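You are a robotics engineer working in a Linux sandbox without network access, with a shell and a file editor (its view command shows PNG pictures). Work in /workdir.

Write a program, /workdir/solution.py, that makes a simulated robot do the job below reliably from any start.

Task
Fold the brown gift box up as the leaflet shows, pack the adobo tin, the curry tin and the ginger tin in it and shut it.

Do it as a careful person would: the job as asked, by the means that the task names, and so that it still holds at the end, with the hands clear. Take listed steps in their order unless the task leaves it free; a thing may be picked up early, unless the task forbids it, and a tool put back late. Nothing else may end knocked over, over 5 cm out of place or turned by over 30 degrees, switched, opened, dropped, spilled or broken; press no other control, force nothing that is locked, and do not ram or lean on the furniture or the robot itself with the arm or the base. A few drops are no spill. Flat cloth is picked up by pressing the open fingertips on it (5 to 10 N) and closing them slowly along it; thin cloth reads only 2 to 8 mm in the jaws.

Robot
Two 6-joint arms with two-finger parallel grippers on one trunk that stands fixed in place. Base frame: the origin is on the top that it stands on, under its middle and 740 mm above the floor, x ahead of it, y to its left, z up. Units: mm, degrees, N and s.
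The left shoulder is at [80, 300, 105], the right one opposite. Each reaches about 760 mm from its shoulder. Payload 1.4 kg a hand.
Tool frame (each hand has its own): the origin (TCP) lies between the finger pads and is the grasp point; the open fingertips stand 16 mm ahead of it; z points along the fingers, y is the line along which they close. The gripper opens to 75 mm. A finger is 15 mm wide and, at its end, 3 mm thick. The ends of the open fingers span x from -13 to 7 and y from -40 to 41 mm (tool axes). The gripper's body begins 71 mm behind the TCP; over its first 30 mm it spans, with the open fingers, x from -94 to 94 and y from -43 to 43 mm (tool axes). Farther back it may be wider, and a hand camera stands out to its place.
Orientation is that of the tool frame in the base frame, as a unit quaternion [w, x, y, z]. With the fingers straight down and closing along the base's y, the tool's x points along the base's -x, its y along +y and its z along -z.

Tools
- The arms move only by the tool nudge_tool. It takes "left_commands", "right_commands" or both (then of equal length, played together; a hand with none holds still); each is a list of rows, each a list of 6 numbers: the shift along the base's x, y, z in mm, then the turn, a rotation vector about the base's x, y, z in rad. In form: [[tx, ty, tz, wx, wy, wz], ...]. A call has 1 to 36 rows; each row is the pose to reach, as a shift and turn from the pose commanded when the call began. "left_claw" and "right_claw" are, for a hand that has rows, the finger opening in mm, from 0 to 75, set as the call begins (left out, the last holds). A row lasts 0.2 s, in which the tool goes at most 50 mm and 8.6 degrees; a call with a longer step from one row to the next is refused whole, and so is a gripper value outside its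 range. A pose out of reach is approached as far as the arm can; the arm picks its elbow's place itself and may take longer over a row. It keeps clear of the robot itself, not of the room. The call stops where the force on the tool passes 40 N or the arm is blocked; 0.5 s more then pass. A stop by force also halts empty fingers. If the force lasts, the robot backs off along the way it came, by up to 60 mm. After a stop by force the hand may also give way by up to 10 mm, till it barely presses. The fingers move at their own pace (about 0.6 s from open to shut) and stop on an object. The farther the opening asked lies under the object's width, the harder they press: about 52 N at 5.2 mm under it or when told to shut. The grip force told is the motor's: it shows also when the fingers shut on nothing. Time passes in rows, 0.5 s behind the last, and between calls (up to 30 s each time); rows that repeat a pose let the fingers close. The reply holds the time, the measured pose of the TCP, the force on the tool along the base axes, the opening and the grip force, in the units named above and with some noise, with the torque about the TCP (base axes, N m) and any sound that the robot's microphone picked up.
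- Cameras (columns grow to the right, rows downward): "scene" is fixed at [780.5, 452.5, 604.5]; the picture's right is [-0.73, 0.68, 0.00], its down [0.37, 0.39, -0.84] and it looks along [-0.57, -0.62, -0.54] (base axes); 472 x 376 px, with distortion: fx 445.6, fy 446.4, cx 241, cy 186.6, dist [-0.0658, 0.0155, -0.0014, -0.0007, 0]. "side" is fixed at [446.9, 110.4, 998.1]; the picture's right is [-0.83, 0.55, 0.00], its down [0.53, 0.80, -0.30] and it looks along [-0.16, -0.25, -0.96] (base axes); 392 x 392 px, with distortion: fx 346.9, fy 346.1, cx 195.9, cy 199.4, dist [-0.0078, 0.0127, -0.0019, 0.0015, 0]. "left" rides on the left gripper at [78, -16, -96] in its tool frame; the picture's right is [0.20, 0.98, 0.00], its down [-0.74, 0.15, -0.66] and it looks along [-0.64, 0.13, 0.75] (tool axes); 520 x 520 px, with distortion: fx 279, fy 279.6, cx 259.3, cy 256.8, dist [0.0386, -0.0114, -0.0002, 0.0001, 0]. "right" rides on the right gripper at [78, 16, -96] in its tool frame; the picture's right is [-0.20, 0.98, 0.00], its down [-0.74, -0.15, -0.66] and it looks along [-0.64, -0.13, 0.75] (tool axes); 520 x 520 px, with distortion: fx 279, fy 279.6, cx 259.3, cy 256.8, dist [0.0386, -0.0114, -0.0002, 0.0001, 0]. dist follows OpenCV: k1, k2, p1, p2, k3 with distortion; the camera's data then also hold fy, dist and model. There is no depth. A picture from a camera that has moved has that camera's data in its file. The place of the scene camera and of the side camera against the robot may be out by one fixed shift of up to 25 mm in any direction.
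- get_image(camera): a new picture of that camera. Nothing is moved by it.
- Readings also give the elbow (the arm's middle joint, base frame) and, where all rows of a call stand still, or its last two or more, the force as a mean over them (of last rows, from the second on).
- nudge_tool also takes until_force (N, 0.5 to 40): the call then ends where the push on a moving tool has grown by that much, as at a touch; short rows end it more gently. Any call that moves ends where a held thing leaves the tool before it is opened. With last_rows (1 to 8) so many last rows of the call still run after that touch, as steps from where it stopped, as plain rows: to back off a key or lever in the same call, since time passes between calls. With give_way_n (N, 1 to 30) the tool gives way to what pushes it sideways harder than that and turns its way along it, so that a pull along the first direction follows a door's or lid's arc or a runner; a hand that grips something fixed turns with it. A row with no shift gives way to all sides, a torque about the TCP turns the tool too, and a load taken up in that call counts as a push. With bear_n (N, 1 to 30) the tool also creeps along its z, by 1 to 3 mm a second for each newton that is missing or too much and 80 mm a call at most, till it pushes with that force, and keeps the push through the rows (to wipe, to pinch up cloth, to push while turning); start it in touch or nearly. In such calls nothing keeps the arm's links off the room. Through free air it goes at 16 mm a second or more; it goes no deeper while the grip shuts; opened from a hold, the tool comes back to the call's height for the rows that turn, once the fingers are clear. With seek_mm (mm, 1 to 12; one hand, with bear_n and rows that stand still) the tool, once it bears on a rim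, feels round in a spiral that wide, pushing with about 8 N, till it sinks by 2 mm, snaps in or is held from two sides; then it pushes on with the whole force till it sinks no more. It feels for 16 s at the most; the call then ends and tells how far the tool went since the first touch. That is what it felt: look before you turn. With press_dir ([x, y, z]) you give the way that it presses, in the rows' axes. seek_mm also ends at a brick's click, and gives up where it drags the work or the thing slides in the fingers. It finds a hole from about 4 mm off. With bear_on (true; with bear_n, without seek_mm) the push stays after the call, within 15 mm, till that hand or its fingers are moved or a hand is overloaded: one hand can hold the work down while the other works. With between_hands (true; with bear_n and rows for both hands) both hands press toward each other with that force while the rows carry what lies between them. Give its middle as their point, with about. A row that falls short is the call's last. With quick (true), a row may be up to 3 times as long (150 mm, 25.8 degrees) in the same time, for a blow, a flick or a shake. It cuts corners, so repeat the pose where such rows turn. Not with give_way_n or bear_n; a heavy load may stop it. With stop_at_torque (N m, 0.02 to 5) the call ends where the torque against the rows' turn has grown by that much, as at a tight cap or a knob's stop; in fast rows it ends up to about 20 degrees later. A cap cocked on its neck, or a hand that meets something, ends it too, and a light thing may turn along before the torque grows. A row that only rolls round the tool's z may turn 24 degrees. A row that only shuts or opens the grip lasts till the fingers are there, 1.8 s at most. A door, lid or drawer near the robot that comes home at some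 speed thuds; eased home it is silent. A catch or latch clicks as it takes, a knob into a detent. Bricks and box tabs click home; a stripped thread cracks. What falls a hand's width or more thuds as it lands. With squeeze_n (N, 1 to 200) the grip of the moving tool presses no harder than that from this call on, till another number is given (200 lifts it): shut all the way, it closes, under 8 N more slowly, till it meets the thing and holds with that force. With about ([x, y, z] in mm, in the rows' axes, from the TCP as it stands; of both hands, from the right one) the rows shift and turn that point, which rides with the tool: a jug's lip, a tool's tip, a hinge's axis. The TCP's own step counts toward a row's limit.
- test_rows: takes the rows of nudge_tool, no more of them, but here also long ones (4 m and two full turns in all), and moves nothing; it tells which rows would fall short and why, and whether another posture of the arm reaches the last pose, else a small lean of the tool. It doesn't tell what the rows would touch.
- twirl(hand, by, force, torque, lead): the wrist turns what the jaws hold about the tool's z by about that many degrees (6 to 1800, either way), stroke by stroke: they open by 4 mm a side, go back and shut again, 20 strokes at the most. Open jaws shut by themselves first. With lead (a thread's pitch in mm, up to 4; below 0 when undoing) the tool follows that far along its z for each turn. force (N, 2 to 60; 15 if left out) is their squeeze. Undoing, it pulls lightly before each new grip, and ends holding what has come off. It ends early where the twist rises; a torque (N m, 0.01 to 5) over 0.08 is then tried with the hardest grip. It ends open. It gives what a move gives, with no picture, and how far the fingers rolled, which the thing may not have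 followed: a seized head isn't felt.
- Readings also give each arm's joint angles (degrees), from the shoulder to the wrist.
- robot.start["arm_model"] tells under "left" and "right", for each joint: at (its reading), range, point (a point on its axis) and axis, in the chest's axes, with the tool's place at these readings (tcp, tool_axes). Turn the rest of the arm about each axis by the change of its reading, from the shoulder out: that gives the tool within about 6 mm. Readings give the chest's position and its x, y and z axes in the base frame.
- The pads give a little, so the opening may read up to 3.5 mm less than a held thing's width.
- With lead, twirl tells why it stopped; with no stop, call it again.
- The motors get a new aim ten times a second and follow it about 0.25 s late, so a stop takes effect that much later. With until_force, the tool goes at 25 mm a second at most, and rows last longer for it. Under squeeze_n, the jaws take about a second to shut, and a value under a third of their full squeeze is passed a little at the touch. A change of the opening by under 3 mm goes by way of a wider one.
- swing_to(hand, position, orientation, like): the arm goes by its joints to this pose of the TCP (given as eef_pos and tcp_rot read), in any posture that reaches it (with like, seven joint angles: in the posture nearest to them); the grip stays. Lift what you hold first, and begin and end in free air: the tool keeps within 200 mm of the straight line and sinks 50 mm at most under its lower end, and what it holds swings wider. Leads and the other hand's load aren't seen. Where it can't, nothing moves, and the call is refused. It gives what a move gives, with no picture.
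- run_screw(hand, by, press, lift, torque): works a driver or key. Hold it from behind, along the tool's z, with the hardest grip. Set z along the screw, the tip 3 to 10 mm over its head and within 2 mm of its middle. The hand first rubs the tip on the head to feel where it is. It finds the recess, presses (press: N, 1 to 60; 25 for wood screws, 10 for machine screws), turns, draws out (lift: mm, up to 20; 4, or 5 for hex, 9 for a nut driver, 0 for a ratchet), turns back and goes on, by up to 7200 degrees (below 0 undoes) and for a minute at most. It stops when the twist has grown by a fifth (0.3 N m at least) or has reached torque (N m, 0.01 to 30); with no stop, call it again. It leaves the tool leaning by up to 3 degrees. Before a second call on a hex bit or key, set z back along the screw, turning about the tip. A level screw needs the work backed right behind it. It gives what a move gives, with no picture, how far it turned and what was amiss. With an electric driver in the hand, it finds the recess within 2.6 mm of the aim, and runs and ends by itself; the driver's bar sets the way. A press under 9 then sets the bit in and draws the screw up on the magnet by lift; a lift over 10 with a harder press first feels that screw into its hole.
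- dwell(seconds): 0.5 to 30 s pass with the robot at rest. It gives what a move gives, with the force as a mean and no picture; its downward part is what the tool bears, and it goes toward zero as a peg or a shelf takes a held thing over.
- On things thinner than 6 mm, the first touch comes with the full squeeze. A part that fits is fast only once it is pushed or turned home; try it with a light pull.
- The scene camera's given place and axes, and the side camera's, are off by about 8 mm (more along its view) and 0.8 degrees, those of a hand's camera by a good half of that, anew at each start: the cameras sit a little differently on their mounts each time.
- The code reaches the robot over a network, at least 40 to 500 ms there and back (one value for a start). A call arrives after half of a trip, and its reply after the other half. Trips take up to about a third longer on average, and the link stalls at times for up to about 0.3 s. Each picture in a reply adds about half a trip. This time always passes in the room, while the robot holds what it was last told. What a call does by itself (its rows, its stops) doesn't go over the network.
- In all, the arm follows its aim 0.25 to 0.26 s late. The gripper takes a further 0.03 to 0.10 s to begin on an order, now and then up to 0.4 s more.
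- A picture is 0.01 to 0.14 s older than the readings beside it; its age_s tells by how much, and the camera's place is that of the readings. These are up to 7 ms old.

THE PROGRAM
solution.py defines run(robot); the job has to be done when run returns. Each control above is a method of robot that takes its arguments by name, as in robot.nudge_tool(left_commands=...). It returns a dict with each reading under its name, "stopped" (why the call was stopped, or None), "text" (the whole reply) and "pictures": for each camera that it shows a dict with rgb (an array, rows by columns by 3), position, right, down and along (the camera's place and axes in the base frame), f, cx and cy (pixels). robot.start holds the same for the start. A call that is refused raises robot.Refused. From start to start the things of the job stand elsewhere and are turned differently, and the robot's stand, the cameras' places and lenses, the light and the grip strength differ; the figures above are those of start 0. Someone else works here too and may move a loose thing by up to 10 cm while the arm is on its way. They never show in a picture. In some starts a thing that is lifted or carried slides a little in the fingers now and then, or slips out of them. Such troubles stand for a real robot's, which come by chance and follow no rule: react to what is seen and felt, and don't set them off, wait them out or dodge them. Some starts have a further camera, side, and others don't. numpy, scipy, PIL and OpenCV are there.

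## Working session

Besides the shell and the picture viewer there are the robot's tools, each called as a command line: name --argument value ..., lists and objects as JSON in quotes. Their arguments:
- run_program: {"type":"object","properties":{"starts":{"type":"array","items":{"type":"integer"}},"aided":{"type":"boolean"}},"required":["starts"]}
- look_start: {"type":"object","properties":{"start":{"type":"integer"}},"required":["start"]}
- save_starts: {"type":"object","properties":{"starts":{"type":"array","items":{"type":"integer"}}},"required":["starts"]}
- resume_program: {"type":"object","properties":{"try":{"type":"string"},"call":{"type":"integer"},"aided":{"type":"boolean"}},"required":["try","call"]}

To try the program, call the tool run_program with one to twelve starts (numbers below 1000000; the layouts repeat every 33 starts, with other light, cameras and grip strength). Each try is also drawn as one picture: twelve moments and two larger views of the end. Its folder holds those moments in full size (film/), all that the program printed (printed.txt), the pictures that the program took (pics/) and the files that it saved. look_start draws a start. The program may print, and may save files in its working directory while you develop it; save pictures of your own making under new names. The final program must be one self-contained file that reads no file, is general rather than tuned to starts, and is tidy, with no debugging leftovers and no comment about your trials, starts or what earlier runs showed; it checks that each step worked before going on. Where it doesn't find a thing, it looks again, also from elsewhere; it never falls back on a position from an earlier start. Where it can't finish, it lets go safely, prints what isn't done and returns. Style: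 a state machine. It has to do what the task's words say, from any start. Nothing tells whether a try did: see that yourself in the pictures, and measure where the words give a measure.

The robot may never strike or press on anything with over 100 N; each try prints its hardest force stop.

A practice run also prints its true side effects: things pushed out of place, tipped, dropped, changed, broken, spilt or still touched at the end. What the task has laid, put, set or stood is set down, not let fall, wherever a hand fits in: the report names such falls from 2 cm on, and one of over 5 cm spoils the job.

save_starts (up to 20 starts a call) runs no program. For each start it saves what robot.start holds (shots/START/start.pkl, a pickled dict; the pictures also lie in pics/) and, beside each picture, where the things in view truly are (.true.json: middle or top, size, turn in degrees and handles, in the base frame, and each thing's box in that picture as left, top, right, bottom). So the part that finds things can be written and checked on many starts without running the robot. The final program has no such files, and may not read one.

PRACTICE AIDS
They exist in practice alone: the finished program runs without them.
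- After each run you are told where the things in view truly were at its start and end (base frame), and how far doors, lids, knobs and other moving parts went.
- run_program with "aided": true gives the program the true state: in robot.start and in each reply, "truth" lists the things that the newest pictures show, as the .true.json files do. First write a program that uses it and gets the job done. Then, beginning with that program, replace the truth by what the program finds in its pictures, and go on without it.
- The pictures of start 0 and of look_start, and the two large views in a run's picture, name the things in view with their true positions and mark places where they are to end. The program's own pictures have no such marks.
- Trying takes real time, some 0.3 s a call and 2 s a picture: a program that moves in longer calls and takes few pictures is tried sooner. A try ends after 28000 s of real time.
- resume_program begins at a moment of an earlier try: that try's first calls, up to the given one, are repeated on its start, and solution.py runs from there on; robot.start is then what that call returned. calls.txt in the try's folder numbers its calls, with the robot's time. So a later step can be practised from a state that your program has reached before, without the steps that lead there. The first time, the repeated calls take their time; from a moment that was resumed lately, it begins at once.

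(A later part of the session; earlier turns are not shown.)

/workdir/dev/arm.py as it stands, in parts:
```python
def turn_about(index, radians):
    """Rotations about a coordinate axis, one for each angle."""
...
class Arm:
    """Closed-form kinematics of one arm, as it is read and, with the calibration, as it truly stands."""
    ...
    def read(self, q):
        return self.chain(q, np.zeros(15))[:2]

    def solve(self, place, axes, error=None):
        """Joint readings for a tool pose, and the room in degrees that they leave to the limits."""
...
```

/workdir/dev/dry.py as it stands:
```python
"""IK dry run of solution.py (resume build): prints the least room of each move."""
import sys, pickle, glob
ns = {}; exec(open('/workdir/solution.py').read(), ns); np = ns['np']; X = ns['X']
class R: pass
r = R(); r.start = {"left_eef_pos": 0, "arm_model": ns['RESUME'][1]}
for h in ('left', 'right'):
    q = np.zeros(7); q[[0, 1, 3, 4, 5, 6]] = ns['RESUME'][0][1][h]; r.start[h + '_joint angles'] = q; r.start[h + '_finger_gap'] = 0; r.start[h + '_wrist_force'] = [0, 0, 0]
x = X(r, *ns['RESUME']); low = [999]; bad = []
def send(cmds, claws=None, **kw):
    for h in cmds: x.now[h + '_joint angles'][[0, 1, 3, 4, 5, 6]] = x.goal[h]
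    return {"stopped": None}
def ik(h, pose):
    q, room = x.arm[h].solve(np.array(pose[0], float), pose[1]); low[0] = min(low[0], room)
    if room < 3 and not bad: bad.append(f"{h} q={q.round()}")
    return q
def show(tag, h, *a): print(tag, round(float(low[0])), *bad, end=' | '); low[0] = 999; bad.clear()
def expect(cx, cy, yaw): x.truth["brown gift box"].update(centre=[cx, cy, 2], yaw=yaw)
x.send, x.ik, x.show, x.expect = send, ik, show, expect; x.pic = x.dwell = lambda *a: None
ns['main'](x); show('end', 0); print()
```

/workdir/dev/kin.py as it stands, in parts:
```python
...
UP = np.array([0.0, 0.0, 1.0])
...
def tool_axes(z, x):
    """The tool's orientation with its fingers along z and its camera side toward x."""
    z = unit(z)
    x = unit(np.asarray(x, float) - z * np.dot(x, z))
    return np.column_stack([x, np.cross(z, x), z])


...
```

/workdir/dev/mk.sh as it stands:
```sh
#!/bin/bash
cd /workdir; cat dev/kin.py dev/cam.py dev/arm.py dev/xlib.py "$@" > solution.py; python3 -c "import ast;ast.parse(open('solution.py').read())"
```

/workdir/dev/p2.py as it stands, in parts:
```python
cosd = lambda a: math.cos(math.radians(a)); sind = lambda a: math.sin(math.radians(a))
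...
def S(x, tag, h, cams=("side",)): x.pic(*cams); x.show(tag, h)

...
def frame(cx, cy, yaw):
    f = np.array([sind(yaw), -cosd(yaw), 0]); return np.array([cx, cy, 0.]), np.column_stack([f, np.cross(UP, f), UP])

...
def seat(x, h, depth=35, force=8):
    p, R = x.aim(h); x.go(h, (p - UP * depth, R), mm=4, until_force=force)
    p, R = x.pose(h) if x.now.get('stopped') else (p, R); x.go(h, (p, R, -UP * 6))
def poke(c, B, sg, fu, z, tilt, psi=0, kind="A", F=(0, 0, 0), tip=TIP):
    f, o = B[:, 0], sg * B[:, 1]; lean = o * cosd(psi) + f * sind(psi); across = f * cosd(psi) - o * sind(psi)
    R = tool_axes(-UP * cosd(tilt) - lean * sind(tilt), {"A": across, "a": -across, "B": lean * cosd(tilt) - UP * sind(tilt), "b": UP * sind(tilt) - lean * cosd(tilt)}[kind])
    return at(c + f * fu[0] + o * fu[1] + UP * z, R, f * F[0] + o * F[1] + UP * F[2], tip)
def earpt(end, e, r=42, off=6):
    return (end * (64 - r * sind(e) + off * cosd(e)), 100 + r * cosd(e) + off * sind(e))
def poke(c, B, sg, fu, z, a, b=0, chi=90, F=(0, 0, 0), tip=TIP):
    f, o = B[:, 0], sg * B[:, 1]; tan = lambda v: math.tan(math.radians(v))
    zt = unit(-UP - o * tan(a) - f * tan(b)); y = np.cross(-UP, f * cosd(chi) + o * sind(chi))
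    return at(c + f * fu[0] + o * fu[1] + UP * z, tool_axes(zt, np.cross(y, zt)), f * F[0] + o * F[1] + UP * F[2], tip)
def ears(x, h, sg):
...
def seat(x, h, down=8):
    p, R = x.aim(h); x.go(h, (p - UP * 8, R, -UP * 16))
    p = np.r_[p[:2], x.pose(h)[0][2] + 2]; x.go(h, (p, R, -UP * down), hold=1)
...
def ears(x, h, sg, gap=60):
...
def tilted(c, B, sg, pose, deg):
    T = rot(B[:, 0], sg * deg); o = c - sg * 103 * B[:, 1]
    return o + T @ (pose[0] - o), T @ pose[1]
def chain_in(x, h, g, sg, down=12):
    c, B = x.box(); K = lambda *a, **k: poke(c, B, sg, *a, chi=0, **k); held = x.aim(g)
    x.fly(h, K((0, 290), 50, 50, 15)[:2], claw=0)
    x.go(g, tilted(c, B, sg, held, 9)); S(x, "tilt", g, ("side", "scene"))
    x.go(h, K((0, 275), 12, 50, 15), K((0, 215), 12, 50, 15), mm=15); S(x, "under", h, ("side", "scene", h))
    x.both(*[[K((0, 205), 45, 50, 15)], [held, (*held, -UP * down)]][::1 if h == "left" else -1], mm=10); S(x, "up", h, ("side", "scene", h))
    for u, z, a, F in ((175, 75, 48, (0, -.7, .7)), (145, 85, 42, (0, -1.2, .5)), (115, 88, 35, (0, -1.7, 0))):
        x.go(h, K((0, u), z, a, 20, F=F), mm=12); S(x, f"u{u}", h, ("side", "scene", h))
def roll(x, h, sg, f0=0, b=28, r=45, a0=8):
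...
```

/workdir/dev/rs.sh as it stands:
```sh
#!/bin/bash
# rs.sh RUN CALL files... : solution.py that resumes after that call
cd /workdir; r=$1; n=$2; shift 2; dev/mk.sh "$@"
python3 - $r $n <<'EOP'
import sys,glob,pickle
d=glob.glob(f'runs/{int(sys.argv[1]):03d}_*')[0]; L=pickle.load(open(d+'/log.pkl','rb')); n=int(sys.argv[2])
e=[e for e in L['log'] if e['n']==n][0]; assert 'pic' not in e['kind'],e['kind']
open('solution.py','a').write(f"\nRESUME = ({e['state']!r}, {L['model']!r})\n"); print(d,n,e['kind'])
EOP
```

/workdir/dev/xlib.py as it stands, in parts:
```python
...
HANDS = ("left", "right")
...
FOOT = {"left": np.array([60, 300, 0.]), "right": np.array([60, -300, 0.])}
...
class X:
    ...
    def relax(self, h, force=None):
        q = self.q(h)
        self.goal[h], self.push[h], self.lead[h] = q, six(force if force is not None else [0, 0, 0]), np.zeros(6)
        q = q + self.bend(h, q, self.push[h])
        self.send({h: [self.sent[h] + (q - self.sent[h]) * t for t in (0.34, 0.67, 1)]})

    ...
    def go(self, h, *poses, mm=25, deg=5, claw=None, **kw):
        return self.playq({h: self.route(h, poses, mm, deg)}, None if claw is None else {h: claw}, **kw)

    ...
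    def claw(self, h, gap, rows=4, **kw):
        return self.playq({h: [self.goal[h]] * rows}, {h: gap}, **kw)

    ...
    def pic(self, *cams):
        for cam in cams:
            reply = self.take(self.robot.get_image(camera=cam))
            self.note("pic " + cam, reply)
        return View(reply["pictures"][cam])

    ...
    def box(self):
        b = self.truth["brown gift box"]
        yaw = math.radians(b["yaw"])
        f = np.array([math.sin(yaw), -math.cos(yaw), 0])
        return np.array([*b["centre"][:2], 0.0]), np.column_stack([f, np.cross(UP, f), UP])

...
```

View /workdir/tmp/a.png

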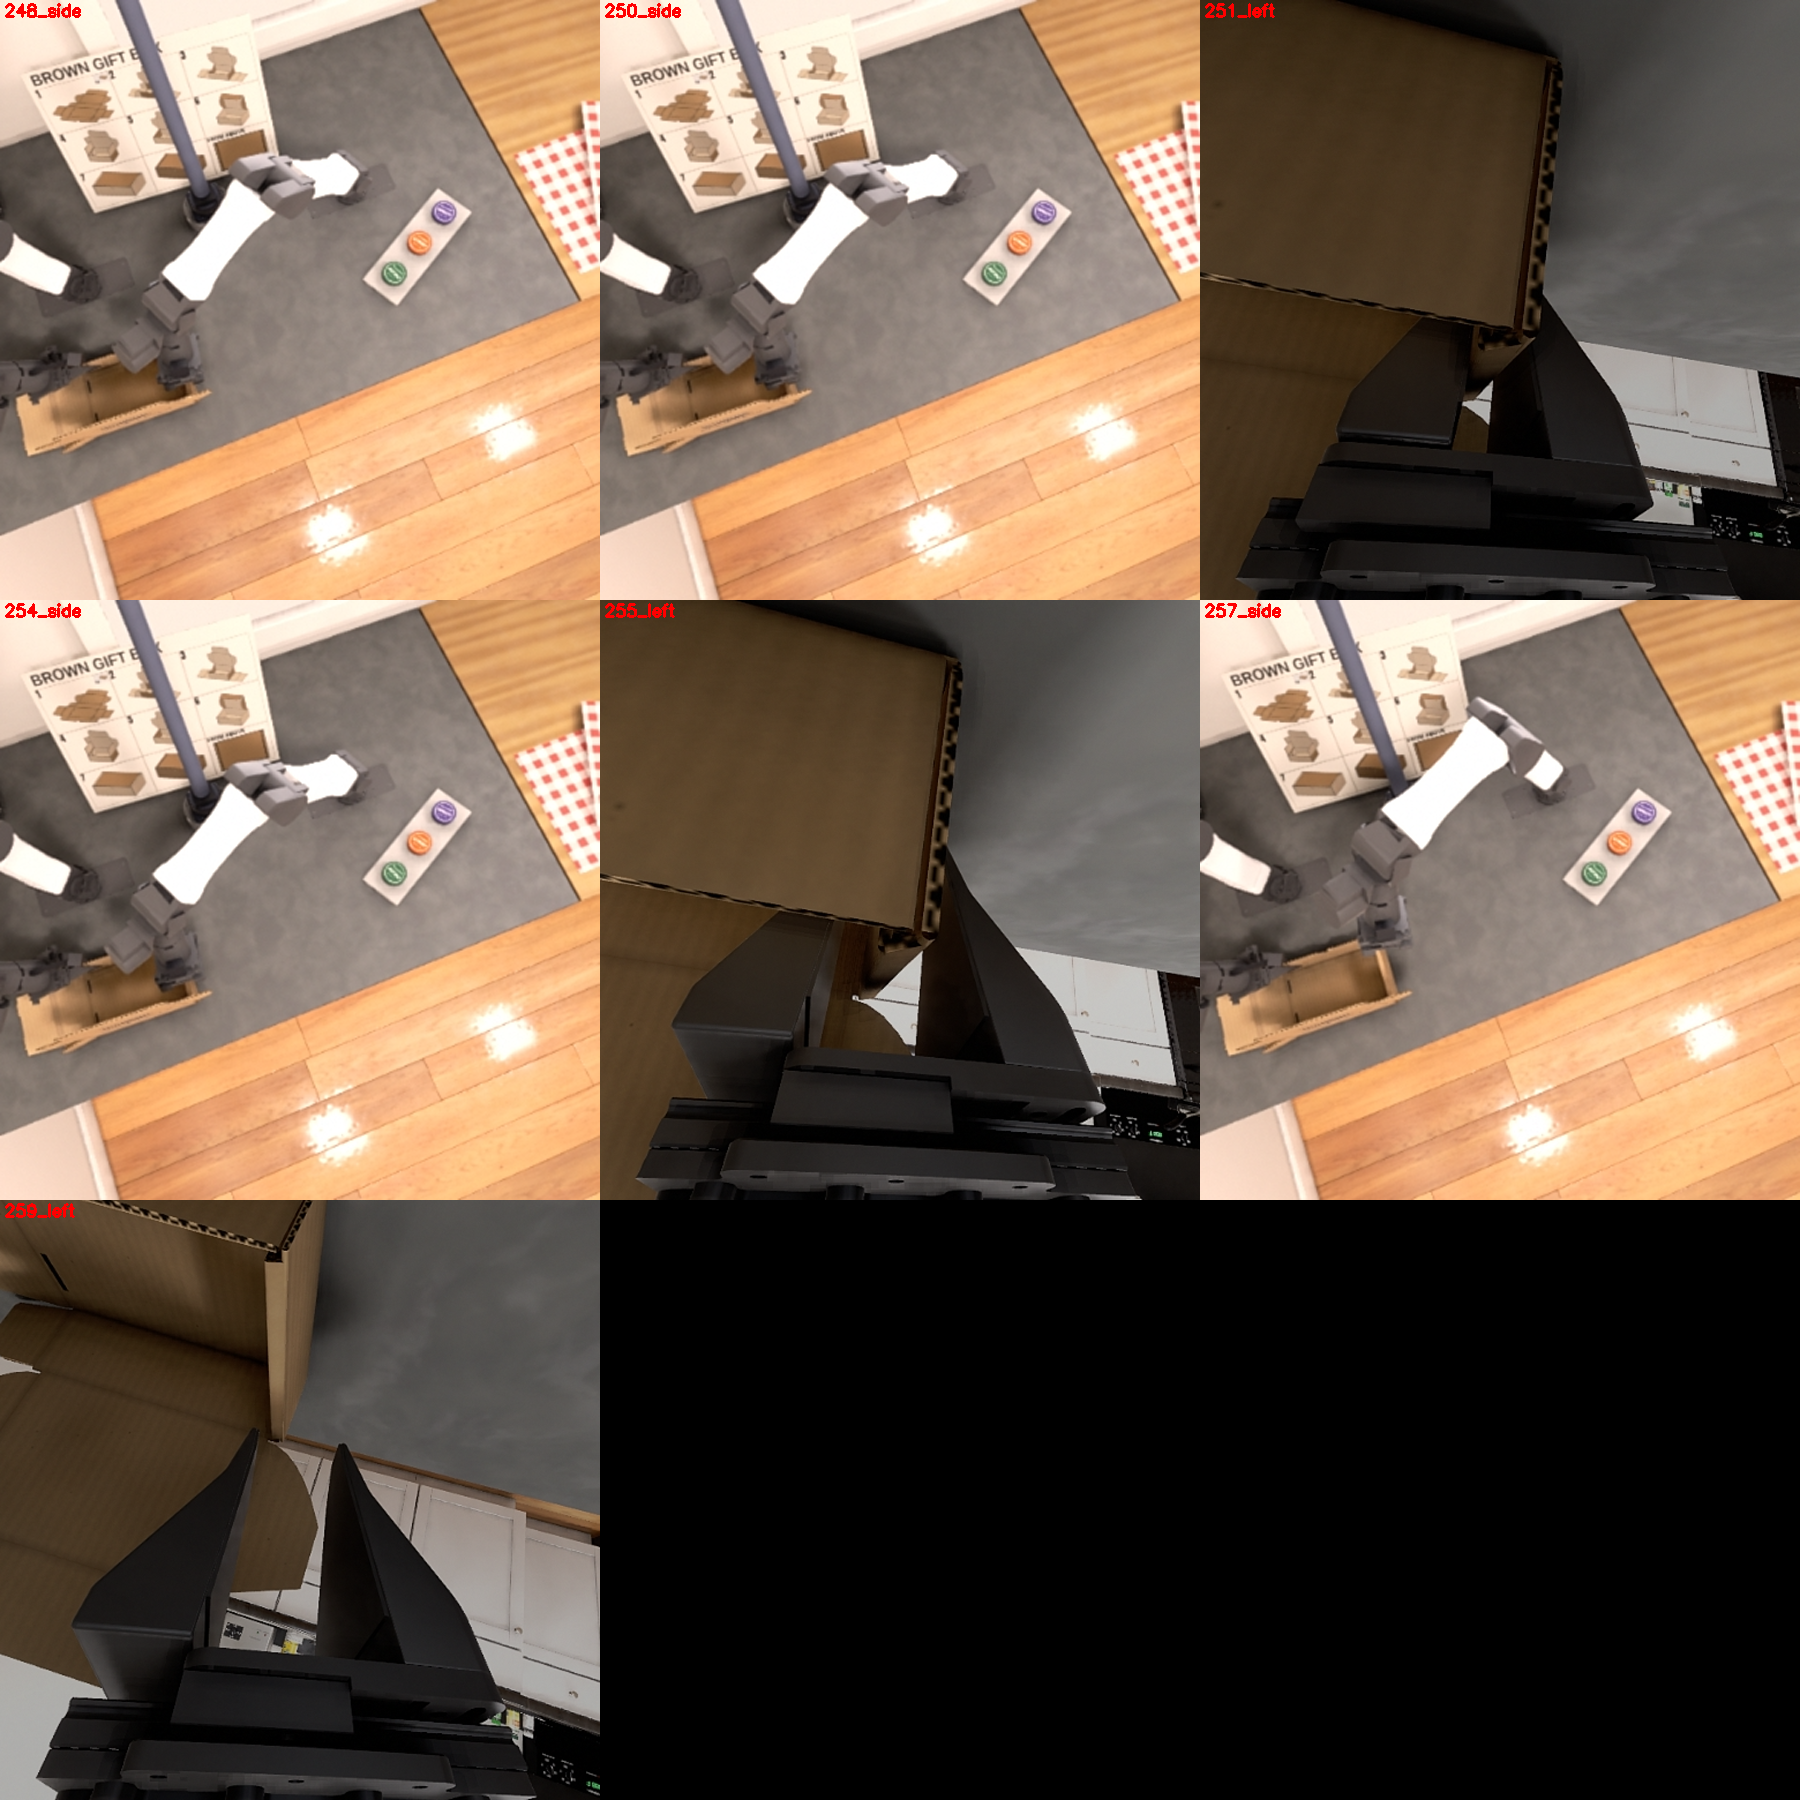

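```bash
cd /workdir; cat > dev/e29.py <<'EOF'
def main(x):
    x.pic("side"); h = "left"; sg = -1
    c, B = x.box(); K = lambda *a, **k: poke(c, B, sg, *a, **k)
    x.claw(h, 30); x.go(h, K((0, 99), 32, 4, 28, 0))
    x.go(h, K((0, 99), 32, 4, 28, 0), claw=0, squeeze_n=6, hold=8); S(x, "soft", h)
    x.go(h, K((0, 99), 20, 4, 28, 0, F=(0, 0, -14)), mm=4, hold=4); S(x, "drag", h)
    x.relax(h); x.claw(h, 30, squeeze_n=200); S(x, "free", h)
    x.go(h, K((10, 99), 90, 8, 28, 0)); x.go(h, K((0, 80), 85, 50, 15, 60), claw=0)
    x.go(h, K((0, 80), 60, 50, 15, 60), K((0, 80), 55, 50, 15, 60, F=(0, 0, -10)), mm=6, hold=4); S(x, "press", h, ("side", h))
    x.go(h, K((0, 80), 60, 50, 15, 60), K((0, 110), 110, 40, 15, 60)); S(x, "off", h, ("side", h))
EOF
dev/rs.sh 57 205 dev/p2.py dev/e29.py; python3 dev/dry.py
```

```text
runs/057_start24 205 nudge
soft 32 | drag 32 | free 999 | press 25 | off 57 | end 999 | 
```

resume_program --try "057_start24" --call 205 --aided true

```text
start 24: the program ran to its end; ended at 426 s after 18 calls; force stops 0; side effects: gift box front is still touched; picture: runs/058_start24/film.png
truly, at the start (base frame, mm): brown gift box middle [325.0, 6.0, 2.0], turned 112.0 degrees; adobo tin middle [277.0, 308.0, 17.0], turned 20.0 degrees; brown gift box inside top [321.0, 4.0, 3.0], turned 112.0 degrees; curry tin middle [234.0, 385.0, 17.0], turned 29.0 degrees; ginger tin middle [192.0, 462.0, 17.0], turned 38.0 degrees; brown gift box left inner wall middle [401.0, -187.0, 2.0], turned to 0.0 degrees (shut 90.0, open 0.0); brown gift box left wall top middle [388.0, -154.0, 2.0], turned to 0.0 degrees (shut 90.0, open 0.0); brown gift box left outer wall middle [375.0, -121.0, 2.0], turned to 0.0 degrees (shut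 90.0, open 0.0); brown gift box left back ear middle [284.0, -149.0, 2.0], turned to 0.0 degrees (shut 90.0, open 0.0); brown gift box left front ear middle [461.0, -79.0, 2.0], turned to -0.0 degrees (shut 90.0, open 0.0); white tin board middle [234.0, 385.0, 4.0], turned 29.0 degrees; brown gift box left lid wing middle [189.0, -173.0, 2.0], turned to 0.0 degrees (shut 90.0, open 0.0); brown gift box back wall middle [235.0, -30.0, 2.0], turned to -0.0 degrees (shut 90.0, open 0.0); brown gift box front wall middle [414.0, 41.0, 2.0], turned to 0.0 degrees (shut 90.0, open 0.0); brown gift box lid middle [147.0, -65.0, 2.0], turned to -0.0 degrees (shut 90.0, open 0.0); brown gift box tuck flap middle [62.0, -99.0, 2.0], turned to -0.0 degrees (shut 90.0, open 0.0)
truly, at the end (base frame, mm): brown gift box middle [304.0, -252.0, 2.0], turned -92.0 degrees; adobo tin middle [277.0, 308.0, 17.0], turned 20.0 degrees; brown gift box inside top [308.0, -253.0, 3.0], turned -92.0 degrees; curry tin middle [234.0, 385.0, 17.0], turned 29.0 degrees; ginger tin middle [192.0, 462.0, 17.0], turned 38.0 degrees; brown gift box left wall top middle [308.0, -152.0, 67.0], turned to 87.1 degrees (shut 90.0, open 0.0); brown gift box right front ear middle [234.0, -378.0, 33.0], turned to 0.6 degrees (shut 90.0, open 0.0); brown gift box front wall middle [240.0, -250.0, 34.0], turned to 89.2 degrees (shut 90.0, open 0.0); brown gift box left lid wing middle [382.0, -139.0, 130.0], turned to 1.3 degrees (shut 90.0, open 0.0); brown gift box left outer wall middle [308.0, -149.0, 34.0], turned to 89.6 degrees (shut 90.0, open 0.0); brown gift box left inner wall middle [308.0, -156.0, 35.0], turned to 92.3 degrees (shut 90.0, open 0.0); brown gift box right outer wall middle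 [298.0, -388.0, 2.0], turned to 0.5 degrees (shut 90.0, open 0.0); brown gift box right wall top middle [297.0, -424.0, 2.0], turned to 1.1 degrees (shut 90.0, open 0.0); brown gift box lid middle [377.0, -256.0, 129.0], turned to 0.3 degrees (shut 90.0, open 0.0); brown gift box back wall middle [370.0, -255.0, 34.0], turned to 85.8 degrees (shut 90.0, open 0.0); brown gift box right back ear middle [370.0, -384.0, 32.0], turned to -10.4 degrees (shut 90.0, open 0.0)
truly, parts that move: brown gift box left inner wall turns from 90 (shut) to 0 (open) degrees: 0 at the start, 0 to 109.4 on the way, 92.3 at the end; brown gift box left wall top turns from 90 (shut) to 0 (open) degrees: 0 at the start, 0 to 88.1 on the way, 87.1 at the end; brown gift box left outer wall turns from 90 (shut) to 0 (open) degrees: 0 at the start, 0 to 90.4 on the way, 89.6 at the end; brown gift box left back ear turns from 90 (shut) to 0 (open) degrees: 0 at the start, 0 to 0 on the way, 0 at the end; brown gift box left front ear turns from 90 (shut) to 0 (open) degrees: -0 at the start, -0 to -0 on the way, -0 at the end; brown gift box left lid wing turns from 90 (shut) to 0 (open) degrees: 0 at the start, 0 to 1.4 on the way, 1.3 at the end; brown gift box back wall turns from 90 (shut) to 0 (open) degrees: -0 at the start, -0 to 86 on the way, 85.8 at the end; brown gift box front wall turns from 90 (shut) to 0 (open) degrees: 0 at the start, 0 to 89.8 on the way, 89.2 at the end
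210 soft l tip=[  -0.6 -100.4   30.2] err=[ 0.1 -1.5 -1.8] rot=[-1.  0.  0.] gap=10 box 304,-253,2 y-92 t0 bw=86 fw=89 lbe=90 lfe=90 liw=109 llw=1 low=90 lwt=71 rbe=-10 rfe=1 rwt=1
   !! 211 ['heard: click, click']
212 drag l tip=[   6.5 -100.1    2.9] err=[  7.3  -2.1 -17.1] rot=[-1. -1. -0.] gap=10 box 304,-252,2 y-92 t0 bw=86 fw=89 lbe=90 lfe=90 liw=98 llw=1 low=90 lwt=82 rbe=-10 rfe=1 rwt=1
215 free l tip=[  3.  -99.7   7. ] err=[-3.5  0.3  4.1] rot=[0. 1. 0.] gap=30 box 304,-252,2 y-92 t0 bw=86 fw=89 lbe=90 lfe=90 liw=97 llw=1 low=90 lwt=82 rbe=-10 rfe=1 rwt=1
220 press l tip=[  1.2 -80.2  58.6] err=[ 1.7 -1.2  3.6] rot=[ 0.  0. -0.] gap=0 box 304,-252,2 y-92 t0 bw=86 fw=89 lbe=90 lfe=90 liw=92 llw=1 low=90 lwt=88 rbe=-10 rfe=1 rwt=1
223 off l tip=[  -2.  -109.2  108.6] err=[-1.  -0.3 -1.4] rot=[ 0. -0. -0.] gap=0 box 304,-252,2 y-92 t0 bw=86 fw=89 lbe=90 lfe=90 liw=92 llw=1 low=90 lwt=87 rbe=-10 rfe=1 rwt=1
```

```bash
cd /workdir
cat > dev/scan.py <<'EOF'
"""scan(seq): records the poses of seq(x) for a box at the origin and scans the box's station for IK room."""
import sys, pickle, glob
src = "".join(open(f'/workdir/dev/{f}.py').read() + "\n" for f in ('kin', 'cam', 'arm', 'xlib', 'p2'))
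exec(src)
MODEL = pickle.load(open('/workdir/shots/24/start.pkl', 'rb'))['arm_model']
ARM = {h: Arm(MODEL[h], np.array([0, 0, 105.])) for h in HANDS}
class Rec:
    def __init__(s):
        s.out, s.cur, s.last, s.now = [], [], {}, {}
        s.truth = {"brown gift box": {"centre": [0, 0, 2], "yaw": 90}, "front wall": {"now": 90}}
    box, P = X.box, X.P
    def go(s, h, *poses, **k):
        for p in poses: s.cur.append((h, np.array(p[0], float), p[1])); s.last[h] = p[:2]
    fly = go
    def both(s, l, r, **k): s.go("left", *l); s.go("right", *r)
    def aim(s, h): return s.last[h]
    pose = aim
    def by(s, h, d, **k): s.go(h, (s.last[h][0] + d, s.last[h][1]))
    def show(s, tag, h): s.out.append((tag, s.cur)); s.cur = []
    def pic(s, *a, **k): pass
    dwell = relax = claw = expect = pic
def scan(seq, xs=range(220, 421, 10), ys=range(-400, 1, 10), yaws=range(180, 361, 5), top=4, ok=None, show=()):
    x = Rec(); seq(x); x.show('end', 0)
    G = np.array([(a, b, c) for a in xs for b in ys for c in yaws] + list(show), float)
    if ok: G = np.array([g for g in G[:len(G) - len(show)] if ok(*g)] + list(show))
    T = turn_about(2, np.radians(G[:, 2] - 90)); C = np.c_[G[:, :2], np.zeros(len(G))]
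    tags, rooms = [], []
    for tag, ps in x.out:
        if not ps: continue
        r = np.full(len(G), 99.)
        for h, p, R in ps:
            P, RR = C + T @ p, T @ R
            q, room = ARM[h].solve(P, RR)
            for back in (0, 90, 150):
                w = P - RR[:, :, 2] * back
                room = np.minimum(room, (np.hypot(w[:, 0], w[:, 1]) - 140) / 2)
                room = np.minimum(room, np.where(w[:, 2] < 200, (np.linalg.norm(w[:, :2] - FOOT[h][:2], axis=1) - 130) / 2, 99))
            r = np.minimum(r, room)
        tags.append(tag); rooms.append(r)
    rooms = np.array(rooms); m = rooms.min(0)
    for i in list(np.argsort(-m)[:top * 3:3]) + list(range(len(G) - len(show), len(G))):
        print(G[i].astype(int), int(m[i]), " ".join(f"{t}:{r:.0f}" for t, r in zip(tags, rooms[:, i]) if r < max(m[i] + 15, 15)))
    return G, m
EOF
cat > tmp/s7.py <<'EOF'
exec(open('/workdir/dev/scan.py').read())
def grip(x, g, sg, b=28):
    c, B = x.box(); x.go(g, poke(c, B, sg, (0, 100), 25, 0, b, 0)); x.show('grip', g)
for name, fn in (('ears', lambda x: ears(x, 'right', 1)), ('chain', lambda x: chain_in(x, 'right', 'left', 1)), ('roll', lambda x: roll(x, 'right', 1))):
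    print(name); scan(lambda x: (grip(x, 'left', -1), fn(x)), ys=range(-400, -139, 10), top=3)
print('all'); scan(lambda x: (grip(x, 'left', -1), ears(x, 'right', 1), chain_in(x, 'right', 'left', 1), roll(x, 'right', 1)), ys=range(-400, -139, 10))
print('all wide'); scan(lambda x: (grip(x, 'left', -1), ears(x, 'right', 1), chain_in(x, 'right', 'left', 1), roll(x, 'right', 1)), ys=range(-400, -59, 10))
EOF
time python3 tmp/s7.py
```

```text
ears
[ 420 -160  240] 7 back ear:8 front ear:8
[ 400 -140  245] 4 back ear:5 front ear:8
[ 420 -140  245] 4 back ear:5 front ear:17
chain
[ 420 -140  240] 25 tilt:26 under:37 up:37 u175:32
[ 420 -160  235] 23 grip:31 tilt:25 under:29 up:28 u175:24 u145:38
[ 400 -140  240] 22 tilt:22 under:29 up:29 u175:23
roll
[ 410 -140  250] 45 grip:45 open:48 60:50 90:52 120:50 145:47 shut:45
[ 410 -140  245] 44 grip:45 open:44 60:47 90:51 120:49 145:47 shut:45
[ 400 -150  255] 43 grip:44 open:51 60:52 90:51 120:48 145:46 shut:44
all
[ 420 -160  240] 7 back ear:8 front ear:8 tilt:22
[ 400 -140  245] 4 back ear:5 front ear:8 tilt:20
[ 420 -140  245] 4 back ear:5 front ear:17
[ 390 -140  245] 3 back ear:5 front ear:4 tilt:18
all wide
[420 -60 250] 18 back ear:18 front ear:19
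[410 -60 250] 13 back ear:19 front ear:14
[ 420 -110  245] 11 back ear:13 front ear:11
[400 -90 250] 10 back ear:10 front ear:12
real	0m2.036s
user	0m2.066s
sys	0m0.092s
```

```bash
cd /workdir; cat > tmp/s8.py <<'EOF'
exec(open('/workdir/dev/scan.py').read())
def grip(x, g, sg, b=28, chi=0, a=0):
    c, B = x.box(); x.go(g, poke(c, B, sg, (0, 100), 25, a, b, chi)); x.show('grip', g)
for chi in (0, 180):
  print('far arm again', chi); scan(lambda x: (grip(x, 'right', -1, 28 if chi==0 else 15, chi), ears(x, 'left', 1), chain_in(x, 'left', 'right', 1), roll(x, 'left', 1)), ys=range(-400, -139, 10), yaws=range(60,181,5))
x=Rec(); grip(x,'left',-1); ears(x,'right',1); chain_in(x,'right','left',1); roll(x,'right',1)
for st in ((360,-150,240),(350,-170,255)):
  T=turn_about(2,np.radians(st[2]-90)); C=np.array([*st[:2],0.]); print(st)
  for tag,ps in x.out:
    r=[(ARM[h].solve(C+T@p,T@R),C+T@p,h) for h,p,R in ps]; (q,room),P,h=min(r,key=lambda t:t[0][1]); print(' ',tag,h[0],q.round(),round(float(room)),P.round())
print(ARM['right'].limits.T, ARM['right'].links, ARM['right'].shoulder)
EOF
time python3 tmp/s8.py
```

```text
far arm again 0
[ 390 -250  140] -21 grip:-18 back ear:-18 front ear:0 tilt:-21 under:-17 up:-18 90:-1 120:-10 145:3
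[ 400 -250  140] -23 grip:-18 back ear:-16 front ear:5 tilt:-24 under:-12 up:-18 90:-9 120:-18 145:-5 shut:9
[ 400 -240  140] -24 grip:-20 back ear:-20 front ear:4 tilt:-24 under:-11 up:-20 90:3 120:-6 145:6
[ 380 -250  140] -25 grip:-18 back ear:-19 front ear:-5 tilt:-26 under:-22 up:-18 90:7 120:-1 145:11
far arm again 180
[ 350 -180  110] 5 grip:9 back ear:6 front ear:20 tilt:5 under:12 up:9 60:14 90:8 120:5 145:9 shut:9
[ 350 -190  110] 3 grip:9 back ear:5 tilt:5 under:12 up:9 60:15 90:7 120:4 145:7 shut:10
[ 360 -180  110] 2 grip:7 back ear:5 tilt:3 under:11 up:7 60:13 90:6 120:3 145:6 shut:8
[ 340 -180  110] 2 grip:10 back ear:2 tilt:7 under:10 up:10 60:15 90:11 120:8 145:11 shut:10
(360, -150, 240)
  grip l [48. 37. 77. 39. 98. 16.] 49 [403. -60.  39.]
  back ear r [-47.  31.  94.  81.  36. -30.] 7 [ 338. -418.   88.]
  front ear r [-29. -44. 149.  74.  52. -88.] 14 [ 173. -284.   58.]
  pre ram r [-21. -22. 143.  51.  53. -78.] 32 [ 255. -303.   41.]
  ram r [ -8. -16. 141.  38.  55. -63.] 34 [ 296. -269.   38.]
  spread r [  9.  -8. 135.  29.  64. -45.] 40 [ 333. -209.   38.]
  out r [ -1. -15. 141.  33.  57. -55.] 34 [ 305. -245.   38.]
  tilt r [-67.   8. 125.  74.  45. -55.] 14 [ 207. -410.   60.]
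  under r [-64.  11. 131.  62.  44. -51.] 26 [ 214. -397.   22.]
  up r [-48.  -6. 139.  53.  40. -27.] 35 [ 249. -337.   55.]
  u175 r [-38. -20. 140.  48.  42. -12.] 35 [ 263. -310.   85.]
  u145 r [-25. -27. 140.  43.  52.   7.] 35 [ 279. -282.   96.]
  u115 r [-10. -28. 138.  39.  65.  21.] 37 [ 294. -255.  101.]
  open r [-12. -34. 140.  39.  68.  17.] 35 [ 291. -272.  110.]
  60 r [  3. -31. 137.  37.  83.  29.] 38 [ 304. -246.  108.]
  90 r [ 19. -19. 134.  38. 103.  43.] 41 [ 312. -223.   76.]
  120 r [ 21. -16. 135.  36. 106.  45.] 40 [ 311. -223.   56.]
  145 r [ 20. -16. 138.  33. 106.  45.] 37 [ 308. -226.   44.]
  shut r [ 19. -17. 140.  32. 106.  44.] 35 [ 303. -234.   40.]Traceback (most recent call last):
  File "/workdir/tmp/s8.py", line 10, in <module>
    r=[(ARM[h].solve(C+T@p,T@R),C+T@p,h) for h,p,R in ps]; (q,room),P,h=min(r,key=lambda t:t[0][1]); print(' ',tag,h[0],q.round(),round(float(room)),P.round())
                                                                        ~~~^^^^^^^^^^^^^^^^^^^^^^^^
ValueError: min() iterable argument is empty

real	0m0.947s
user	0m1.088s
sys	0m0.064s
```

```bash
cd /workdir; cat >> dev/p2.py <<'EOF'
def sidegrip(c, B, sg, f=22, b=20, z=25, F=(0, 0, 0)): return poke(c, B, sg, (f, 100), z, 0, b, 0, F=F)
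def ears(x, h, sg, gap=66, a=38, bb=0):
    c, B = x.box(); K = lambda *a, **k: poke(c, B, sg, *a, **k)
    x.fly(h, K((-110, 195), 70, 57, bb, 0)[:2], claw=0)
    x.go(h, K((-112, 170), 40, 57, bb, 0), K((-105, 138), 35, 57, bb, 0))
    x.go(h, *[K(np.add(earpt(-1, e, r, 4), (-6, 0)), 35, 57, max(b, bb), -b / 1.6, F=(cosd(e), -1.3 * sind(e), 0)) for e, r, b in ((0, 38, 0), (30, 42, 5), (60, 44, 15), (85, 44, 26), (115, 42, 38))], mm=12, hold=12); S(x, "back ear", h, ("side", h))
    x.go(h, K((-10, 160), 50, 50, 10, 0)); x.fly(h, K((30, 150), 95, a, 0)[:2])
    x.go(h, K((95, 142), 90, a, 0), K((95, 138), 28, a, 0), *[K(earpt(1, e, 42, 4), 28, a, 0, F=(-cosd(e), -sind(e), 0)) for e in (0, 30, 60, 100)], mm=15, hold=10); S(x, "front ear", h, ("side", h))
    x.go(h, K((10, 155), 28, a)); x.go(h, K((-4, 155), 25, 38), claw=gap); S(x, "pre ram", h, ("side", h))
    x.go(h, K((-4, 125), 25, 38), K((-4, 100), 25, 38, F=(0, -3.5, 0)), K((-4, 75), 25, 38, F=(0, -3, 0)), mm=12); S(x, "ram", h, ("side", h))
    x.go(h, K((-6, 55), 25, 35, F=(0, -1.5, 0)), claw=75, mm=8, hold=4); S(x, "spread", h, ("side", "scene", h))
    x.dwell(25)
    x.go(h, K((0, 100), 25, 38), K((0, 160), 35, 38), claw=30); S(x, "out", h, ("side", "scene"))
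def chain_in(x, h, g, sg, down=12, b=15):
    c, B = x.box(); K = lambda *a, **k: poke(c, B, sg, *a, chi=0, **k); held = x.aim(g)
    x.fly(h, K((0, 265), 50, 45, b)[:2], claw=0)
    x.go(g, tilted(c, B, sg, held, 9)); S(x, "tilt", g, ("side", "scene"))
    x.go(h, K((0, 265), 12, 48, b), K((0, 215), 12, 50, b), mm=15); S(x, "under", h, ("side", "scene", h))
    x.both(*[[K((0, 205), 45, 50, b)], [held, (*held, -UP * down)]][::1 if h == "left" else -1], mm=10); S(x, "up", h)
    x.go(h, *[K((0, u), z, a, 20, F=F) for u, z, a, F in ((175, 75, 48, (0, -.7, .7)), (145, 85, 42, (0, -1.2, .5)), (115, 95, 35, (0, -1.7, 0)))], mm=12); S(x, "raised", h, ("side", "scene", h))
def roll(x, h, sg, f0=0, b=28, r=45, a0=6):
    c, B = x.box(); K = lambda *a, **k: poke(c, B, sg, *a, chi=0, **k)
    s = -np.sign(K((0, 0), 0, 0)[1][:, 1] @ B[:, 1]) * sg
    def A(psi, a, g, F=2.5, r=r): return K((f0, 100 - r * sind(psi)), 67 + r * cosd(psi), a, b, F=(0, -F * cosd(psi), -F * sind(psi)), tip=(0, s * g / 2, 16))
    x.go(h, A(-8, 35, 60, 1.5), claw=60, mm=10)
    x.go(h, A(30, 28, 60), A(60, 18, 60), A(90, a0 + 4, 60, 2.5), mm=10); S(x, "90", h, ("side", h))
    x.go(h, A(120, a0, 50, 2.5), mm=10, claw=50, hold=0)
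    x.go(h, K((f0, 90), 30, a0, b, F=(0, 0, -1)), mm=10, claw=34); S(x, "145", h, ("side", h))
    x.go(h, K((f0, 99), 26, 0, b), mm=10, claw=0, squeeze_n=200, hold=6); S(x, "shut", h, ("side", h))
    x.go(h, K((f0, 100), 34, 0, b), claw=20); x.go(h, K((f0, 100), 34, 0, b), claw=0, squeeze_n=6, hold=8)
    x.go(h, K((f0, 100), 26, 0, b, F=(0, 0, -13)), mm=4, hold=3); S(x, "drag", h)
    x.relax(h); x.claw(h, 30, squeeze_n=200)
EOF
cat > dev/e30.py <<'EOF'
def main(x):
    x.pic("side"); h = "right"; g = "left"; c, B = x.box(); to = (375, -165, 245)
    p, R, _ = sidegrip(c, B, -1); x.go(g, (p - R[:, 2] * 75, R), claw=45); x.go(g, (p, R)); x.go(g, (p, R), claw=0, squeeze_n=200, hold=4)
    x.relax(h); x.claw(h, 40); p, R = x.aim(h); x.go(h, (p - R[:, 2] * 70, R)); x.fly(h, (np.array([300, -450, 130]), tool_axes(-UP, [-.8, .5, 0])))
    x.go(g, sidegrip(*frame(*to), -1, z=27), mm=15); x.expect(*to); seat(x, g, 12); S(x, "hold", g, ("side", "scene"))
    ears(x, h, 1, a=20, bb=12); chain_in(x, h, g, 1, b=25); roll(x, h, 1)
    p, R = x.aim(h); x.go(h, (p - R[:, 2] * 80, R)); S(x, "done", h, ("side", "scene"))
EOF
dev/rs.sh 58 221 dev/p2.py dev/e30.py; python3 dev/dry.py
```

```text
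runs/058_start24 221 nudge
hold -3 left q=[ 69.  56.  23.  91. 107.  65.] | back ear 21 | front ear 22 | pre ram 34 | ram 37 | spread 42 | out 32 | tilt 28 | under 30 | up 33 | raised 34 | 90 40 | 145 37 | shut 38 | drag 39 | done 35 | end 999 | 
```

```bash
cd /workdir; sed -i 's/p, R, _ = sidegrip(c, B, -1); x.go(g, (p - R\[:, 2\] \* 75, R), claw=45)/p, R, _ = sidegrip(c, B, -1); x.go(g, poke(c, B, -1, (40, 104), 85, 12, 25, 0), claw=45)/' dev/e30.py; sed -i 's/def sidegrip(c, B, sg, f=22, b=20/def sidegrip(c, B, sg, f=17, b=25/' dev/p2.py; dev/rs.sh 58 221 dev/p2.py dev/e30.py; python3 dev/dry.py
```

```text
runs/058_start24 221 nudge
hold 11 | back ear 21 | front ear 22 | pre ram 34 | ram 37 | spread 42 | out 32 | tilt 28 | under 30 | up 33 | raised 34 | 90 40 | 145 37 | shut 38 | drag 39 | done 35 | end 999 | 
```

resume_program --try "058_start24" --call 221 --aided true

```text
start 24: the program ran to its end; ended at 552 s after 72 calls; force stops 0; side effects: gift box left side is still touched; gift box left inner is still touched; picture: runs/059_start24/film.png
truly, at the start (base frame, mm): brown gift box middle [325.0, 6.0, 2.0], turned 112.0 degrees; adobo tin middle [277.0, 308.0, 17.0], turned 20.0 degrees; brown gift box inside top [321.0, 4.0, 3.0], turned 112.0 degrees; curry tin middle [234.0, 385.0, 17.0], turned 29.0 degrees; ginger tin middle [192.0, 462.0, 17.0], turned 38.0 degrees; brown gift box left inner wall middle [401.0, -187.0, 2.0], turned to 0.0 degrees (shut 90.0, open 0.0); brown gift box left wall top middle [388.0, -154.0, 2.0], turned to 0.0 degrees (shut 90.0, open 0.0); brown gift box left outer wall middle [375.0, -121.0, 2.0], turned to 0.0 degrees (shut 90.0, open 0.0); brown gift box left back ear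 middle [284.0, -149.0, 2.0], turned to 0.0 degrees (shut 90.0, open 0.0); brown gift box left front ear middle [461.0, -79.0, 2.0], turned to -0.0 degrees (shut 90.0, open 0.0); white tin board middle [234.0, 385.0, 4.0], turned 29.0 degrees; brown gift box left lid wing middle [189.0, -173.0, 2.0], turned to 0.0 degrees (shut 90.0, open 0.0); brown gift box back wall middle [235.0, -30.0, 2.0], turned to -0.0 degrees (shut 90.0, open 0.0); brown gift box front wall middle [414.0, 41.0, 2.0], turned to 0.0 degrees (shut 90.0, open 0.0); brown gift box lid middle [147.0, -65.0, 2.0], turned to -0.0 degrees (shut 90.0, open 0.0); brown gift box tuck flap middle [62.0, -99.0, 2.0], turned to -0.0 degrees (shut 90.0, open 0.0)
truly, at the end (base frame, mm): brown gift box middle [383.0, -169.0, 2.0], turned -114.0 degrees; adobo tin middle [277.0, 308.0, 17.0], turned 20.0 degrees; brown gift box inside top [386.0, -170.0, 3.0], turned -114.0 degrees; curry tin middle [234.0, 385.0, 17.0], turned 29.0 degrees; ginger tin middle [192.0, 462.0, 17.0], turned 38.0 degrees; brown gift box left inner wall middle [423.0, -80.0, 35.0], turned to 94.3 degrees (shut 90.0, open 0.0); brown gift box left outer wall middle [425.0, -74.0, 34.0], turned to 89.7 degrees (shut 90.0, open 0.0); brown gift box left wall top middle [424.0, -77.0, 67.0], turned to 86.2 degrees (shut 90.0, open 0.0); brown gift box right wall top middle [341.0, -260.0, 68.0], turned to 74.3 degrees (shut 90.0, open 0.0); brown gift box left back ear middle [459.0, -93.0, 35.0], turned to 89.5 degrees (shut 90.0, open 0.0); brown gift box right front ear middle [306.0, -244.0, 36.0], turned to 89.6 degrees (shut 90.0, open 0.0); brown gift box right inner wall middle [343.0, -256.0, 37.0], turned to 104.8 degrees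 (shut 90.0, open 0.0); brown gift box right outer wall middle [340.0, -263.0, 35.0], turned to 89.7 degrees (shut 90.0, open 0.0); brown gift box front wall middle [321.0, -141.0, 34.0], turned to 84.3 degrees (shut 90.0, open 0.0); brown gift box right lid wing middle [405.0, -306.0, 130.0], turned to 0.3 degrees (shut 90.0, open 0.0); brown gift box back wall middle [444.0, -196.0, 34.0], turned to 84.8 degrees (shut 90.0, open 0.0)
truly, parts that move: brown gift box left inner wall turns from 90 (shut) to 0 (open) degrees: 0 at the start, 0 to 109.4 on the way, 94.3 at the end; brown gift box left wall top turns from 90 (shut) to 0 (open) degrees: 0 at the start, 0 to 86.2 on the way, 86.2 at the end; brown gift box left outer wall turns from 90 (shut) to 0 (open) degrees: 0 at the start, 0 to 90.4 on the way, 89.7 at the end; brown gift box left back ear turns from 90 (shut) to 0 (open) degrees: 0 at the start, 0 to 89.9 on the way, 89.5 at the end; brown gift box left front ear turns from 90 (shut) to 0 (open) degrees: -0 at the start, -0 to 89.6 on the way, 89.6 at the end; brown gift box left lid wing turns from 90 (shut) to 0 (open) degrees: 0 at the start, 0 to 1.4 on the way, 1.2 at the end; brown gift box back wall turns from 90 (shut) to 0 (open) degrees: -0 at the start, -0 to 86 on the way, 84.8 at the end; brown gift box front wall turns from 90 (shut) to 0 (open) degrees: 0 at the start, 0 to 89.8 on the way, 84.3 at the end
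95 llw=1 low=90 lwt=86 rbe=62 rfe=119 rwt=1
248 pre ram r tip=[ -0.7 156.6  22.3] err=[ 2.8  0.3 -2.7] rot=[ 0. -0.  0.] gap=66 box 379,-167,2 y-115 t0 bw=86 fw=88 lbe=90 lfe=90 liw=95 llw=1 low=90 lwt=86 rbe=62 rfe=66 rwt=1
251 ram r tip=[-1.5 72.1 25.3] err=[ 2.1 -4.3  0.3] rot=[-1. -0.  0.] gap=66 box 379,-167,2 y-115 t0 bw=86 fw=88 lbe=90 lfe=90 liw=95 llw=1 low=90 lwt=86 rbe=141 rfe=140 rwt=1
255 spread r tip=[-4.3 54.8 24.6] err=[ 0.3 -2.  -0.4] rot=[-1. -0. -0.] gap=75 box 380,-167,2 y-115 t0 bw=85 fw=86 lbe=90 lfe=90 liw=95 llw=1 low=90 lwt=86 l=-5 rbe=160 rfe=152 rwt=1
259 out r tip=[  2.8 161.8  34.5] err=[ 1.5  0.  -0.5] rot=[-0. -0. -0.] gap=30 box 380,-167,2 y-115 t0 bw=85 fw=85 lbe=90 lfe=90 liw=95 llw=1 low=90 lwt=86 l=-4 rbe=96 rfe=91 rwt=1
263 tilt l tip=[  21.1 -104.8   23. ] err=[-0.8 -2.9  2.8] rot=[-0.  0.  0.] gap=8 box 380,-166,17 y-115 t8 bw=85 fw=85 lbe=90 lfe=90 liw=95 llw=1 low=90 lwt=86 l=-2 rbe=96 rfe=91 rwt=1
267 under r tip=[  0.9 216.   10.9] err=[ 1.3  0.1 -1.1] rot=[ 0. -0. -0.] gap=0 box 380,-166,17 y-115 t9 bw=85 fw=85 lbe=90 lfe=90 liw=95 llw=1 low=90 lwt=86 l=-2 rbe=96 rfe=91 rwt=1
269 up r tip=[  2.3 205.9  43.5] err=[-0.4  1.9 -1.5] rot=[ 1.  0. -0.] gap=0 box 382,-169,6 y-115 t2 bw=85 fw=85 lbe=90 lfe=90 liw=95 llw=1 low=90 lwt=86 l=-2 rbe=96 rfe=91 riw=8 row=16 rwt=9
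273 raised r tip=[  8.6 111.6  95.3] err=[ 3.  -2.8  0.3] rot=[-1. -0.  0.] gap=0 box 383,-169,4 y-114 t1 bw=85 fw=84 lbe=90 lfe=90 liw=94 llw=1 low=90 lwt=86 l=-2 rbe=96 rfe=91 riw=3 row=80 rwt=4
277 90 r tip=[ 0.8 87.9 59.6] err=[ 3.9  3.7 -3.3] rot=[ 1. -1. -0.] gap=60 box 382,-169,2 y-114 t0 bw=84 fw=84 lbe=90 lfe=90 liw=95 llw=1 low=90 lwt=86 l=-2 rbe=98 rfe=98 riw=19 row=91 rwt=84
281 145 r tip=[-0.8 86.1 30.2] err=[ 0.1 -3.5  0.2] rot=[-1. -0. -1.] gap=34 box 382,-169,2 y-114 t0 bw=85 fw=84 lbe=90 lfe=90 liw=94 llw=1 low=90 lwt=86 l=-2 rbe=98 rfe=90 riw=58 row=89 rwt=90
284 shut r tip=[-1.4 97.2 29.6] err=[-0.9 -2.7  3.6] rot=[-0.  0.  0.] gap=8 box 383,-168,2 y-114 t0 bw=85 fw=84 lbe=90 lfe=90 liw=94 llw=1 low=90 lwt=86 l=-2 rbe=98 rfe=90 riw=108 row=90 rwt=72
288 drag r tip=[ 4.9 98.6 27.4] err=[ 4.9 -1.4  1.4] rot=[-0. -1.  0.] gap=9 box 383,-169,2 y-114 t0 bw=85 fw=84 lbe=90 lfe=90 liw=94 llw=1 low=90 lwt=86 l=-1 rbe=98 rfe=90 riw=106 row=90 rwt=74
293 done r tip=[41.  99.7 98.3] err=[-0.3  0.4 -0.4] rot=[-0.  0. -0.] gap=30 box 383,-169,2 y-114 t0 bw=85 fw=84 lbe=90 lfe=90 liw=94 llw=1 low=90 lwt=86 l=-1 rbe=98 rfe=90 riw=105 row=90 rwt=74
```

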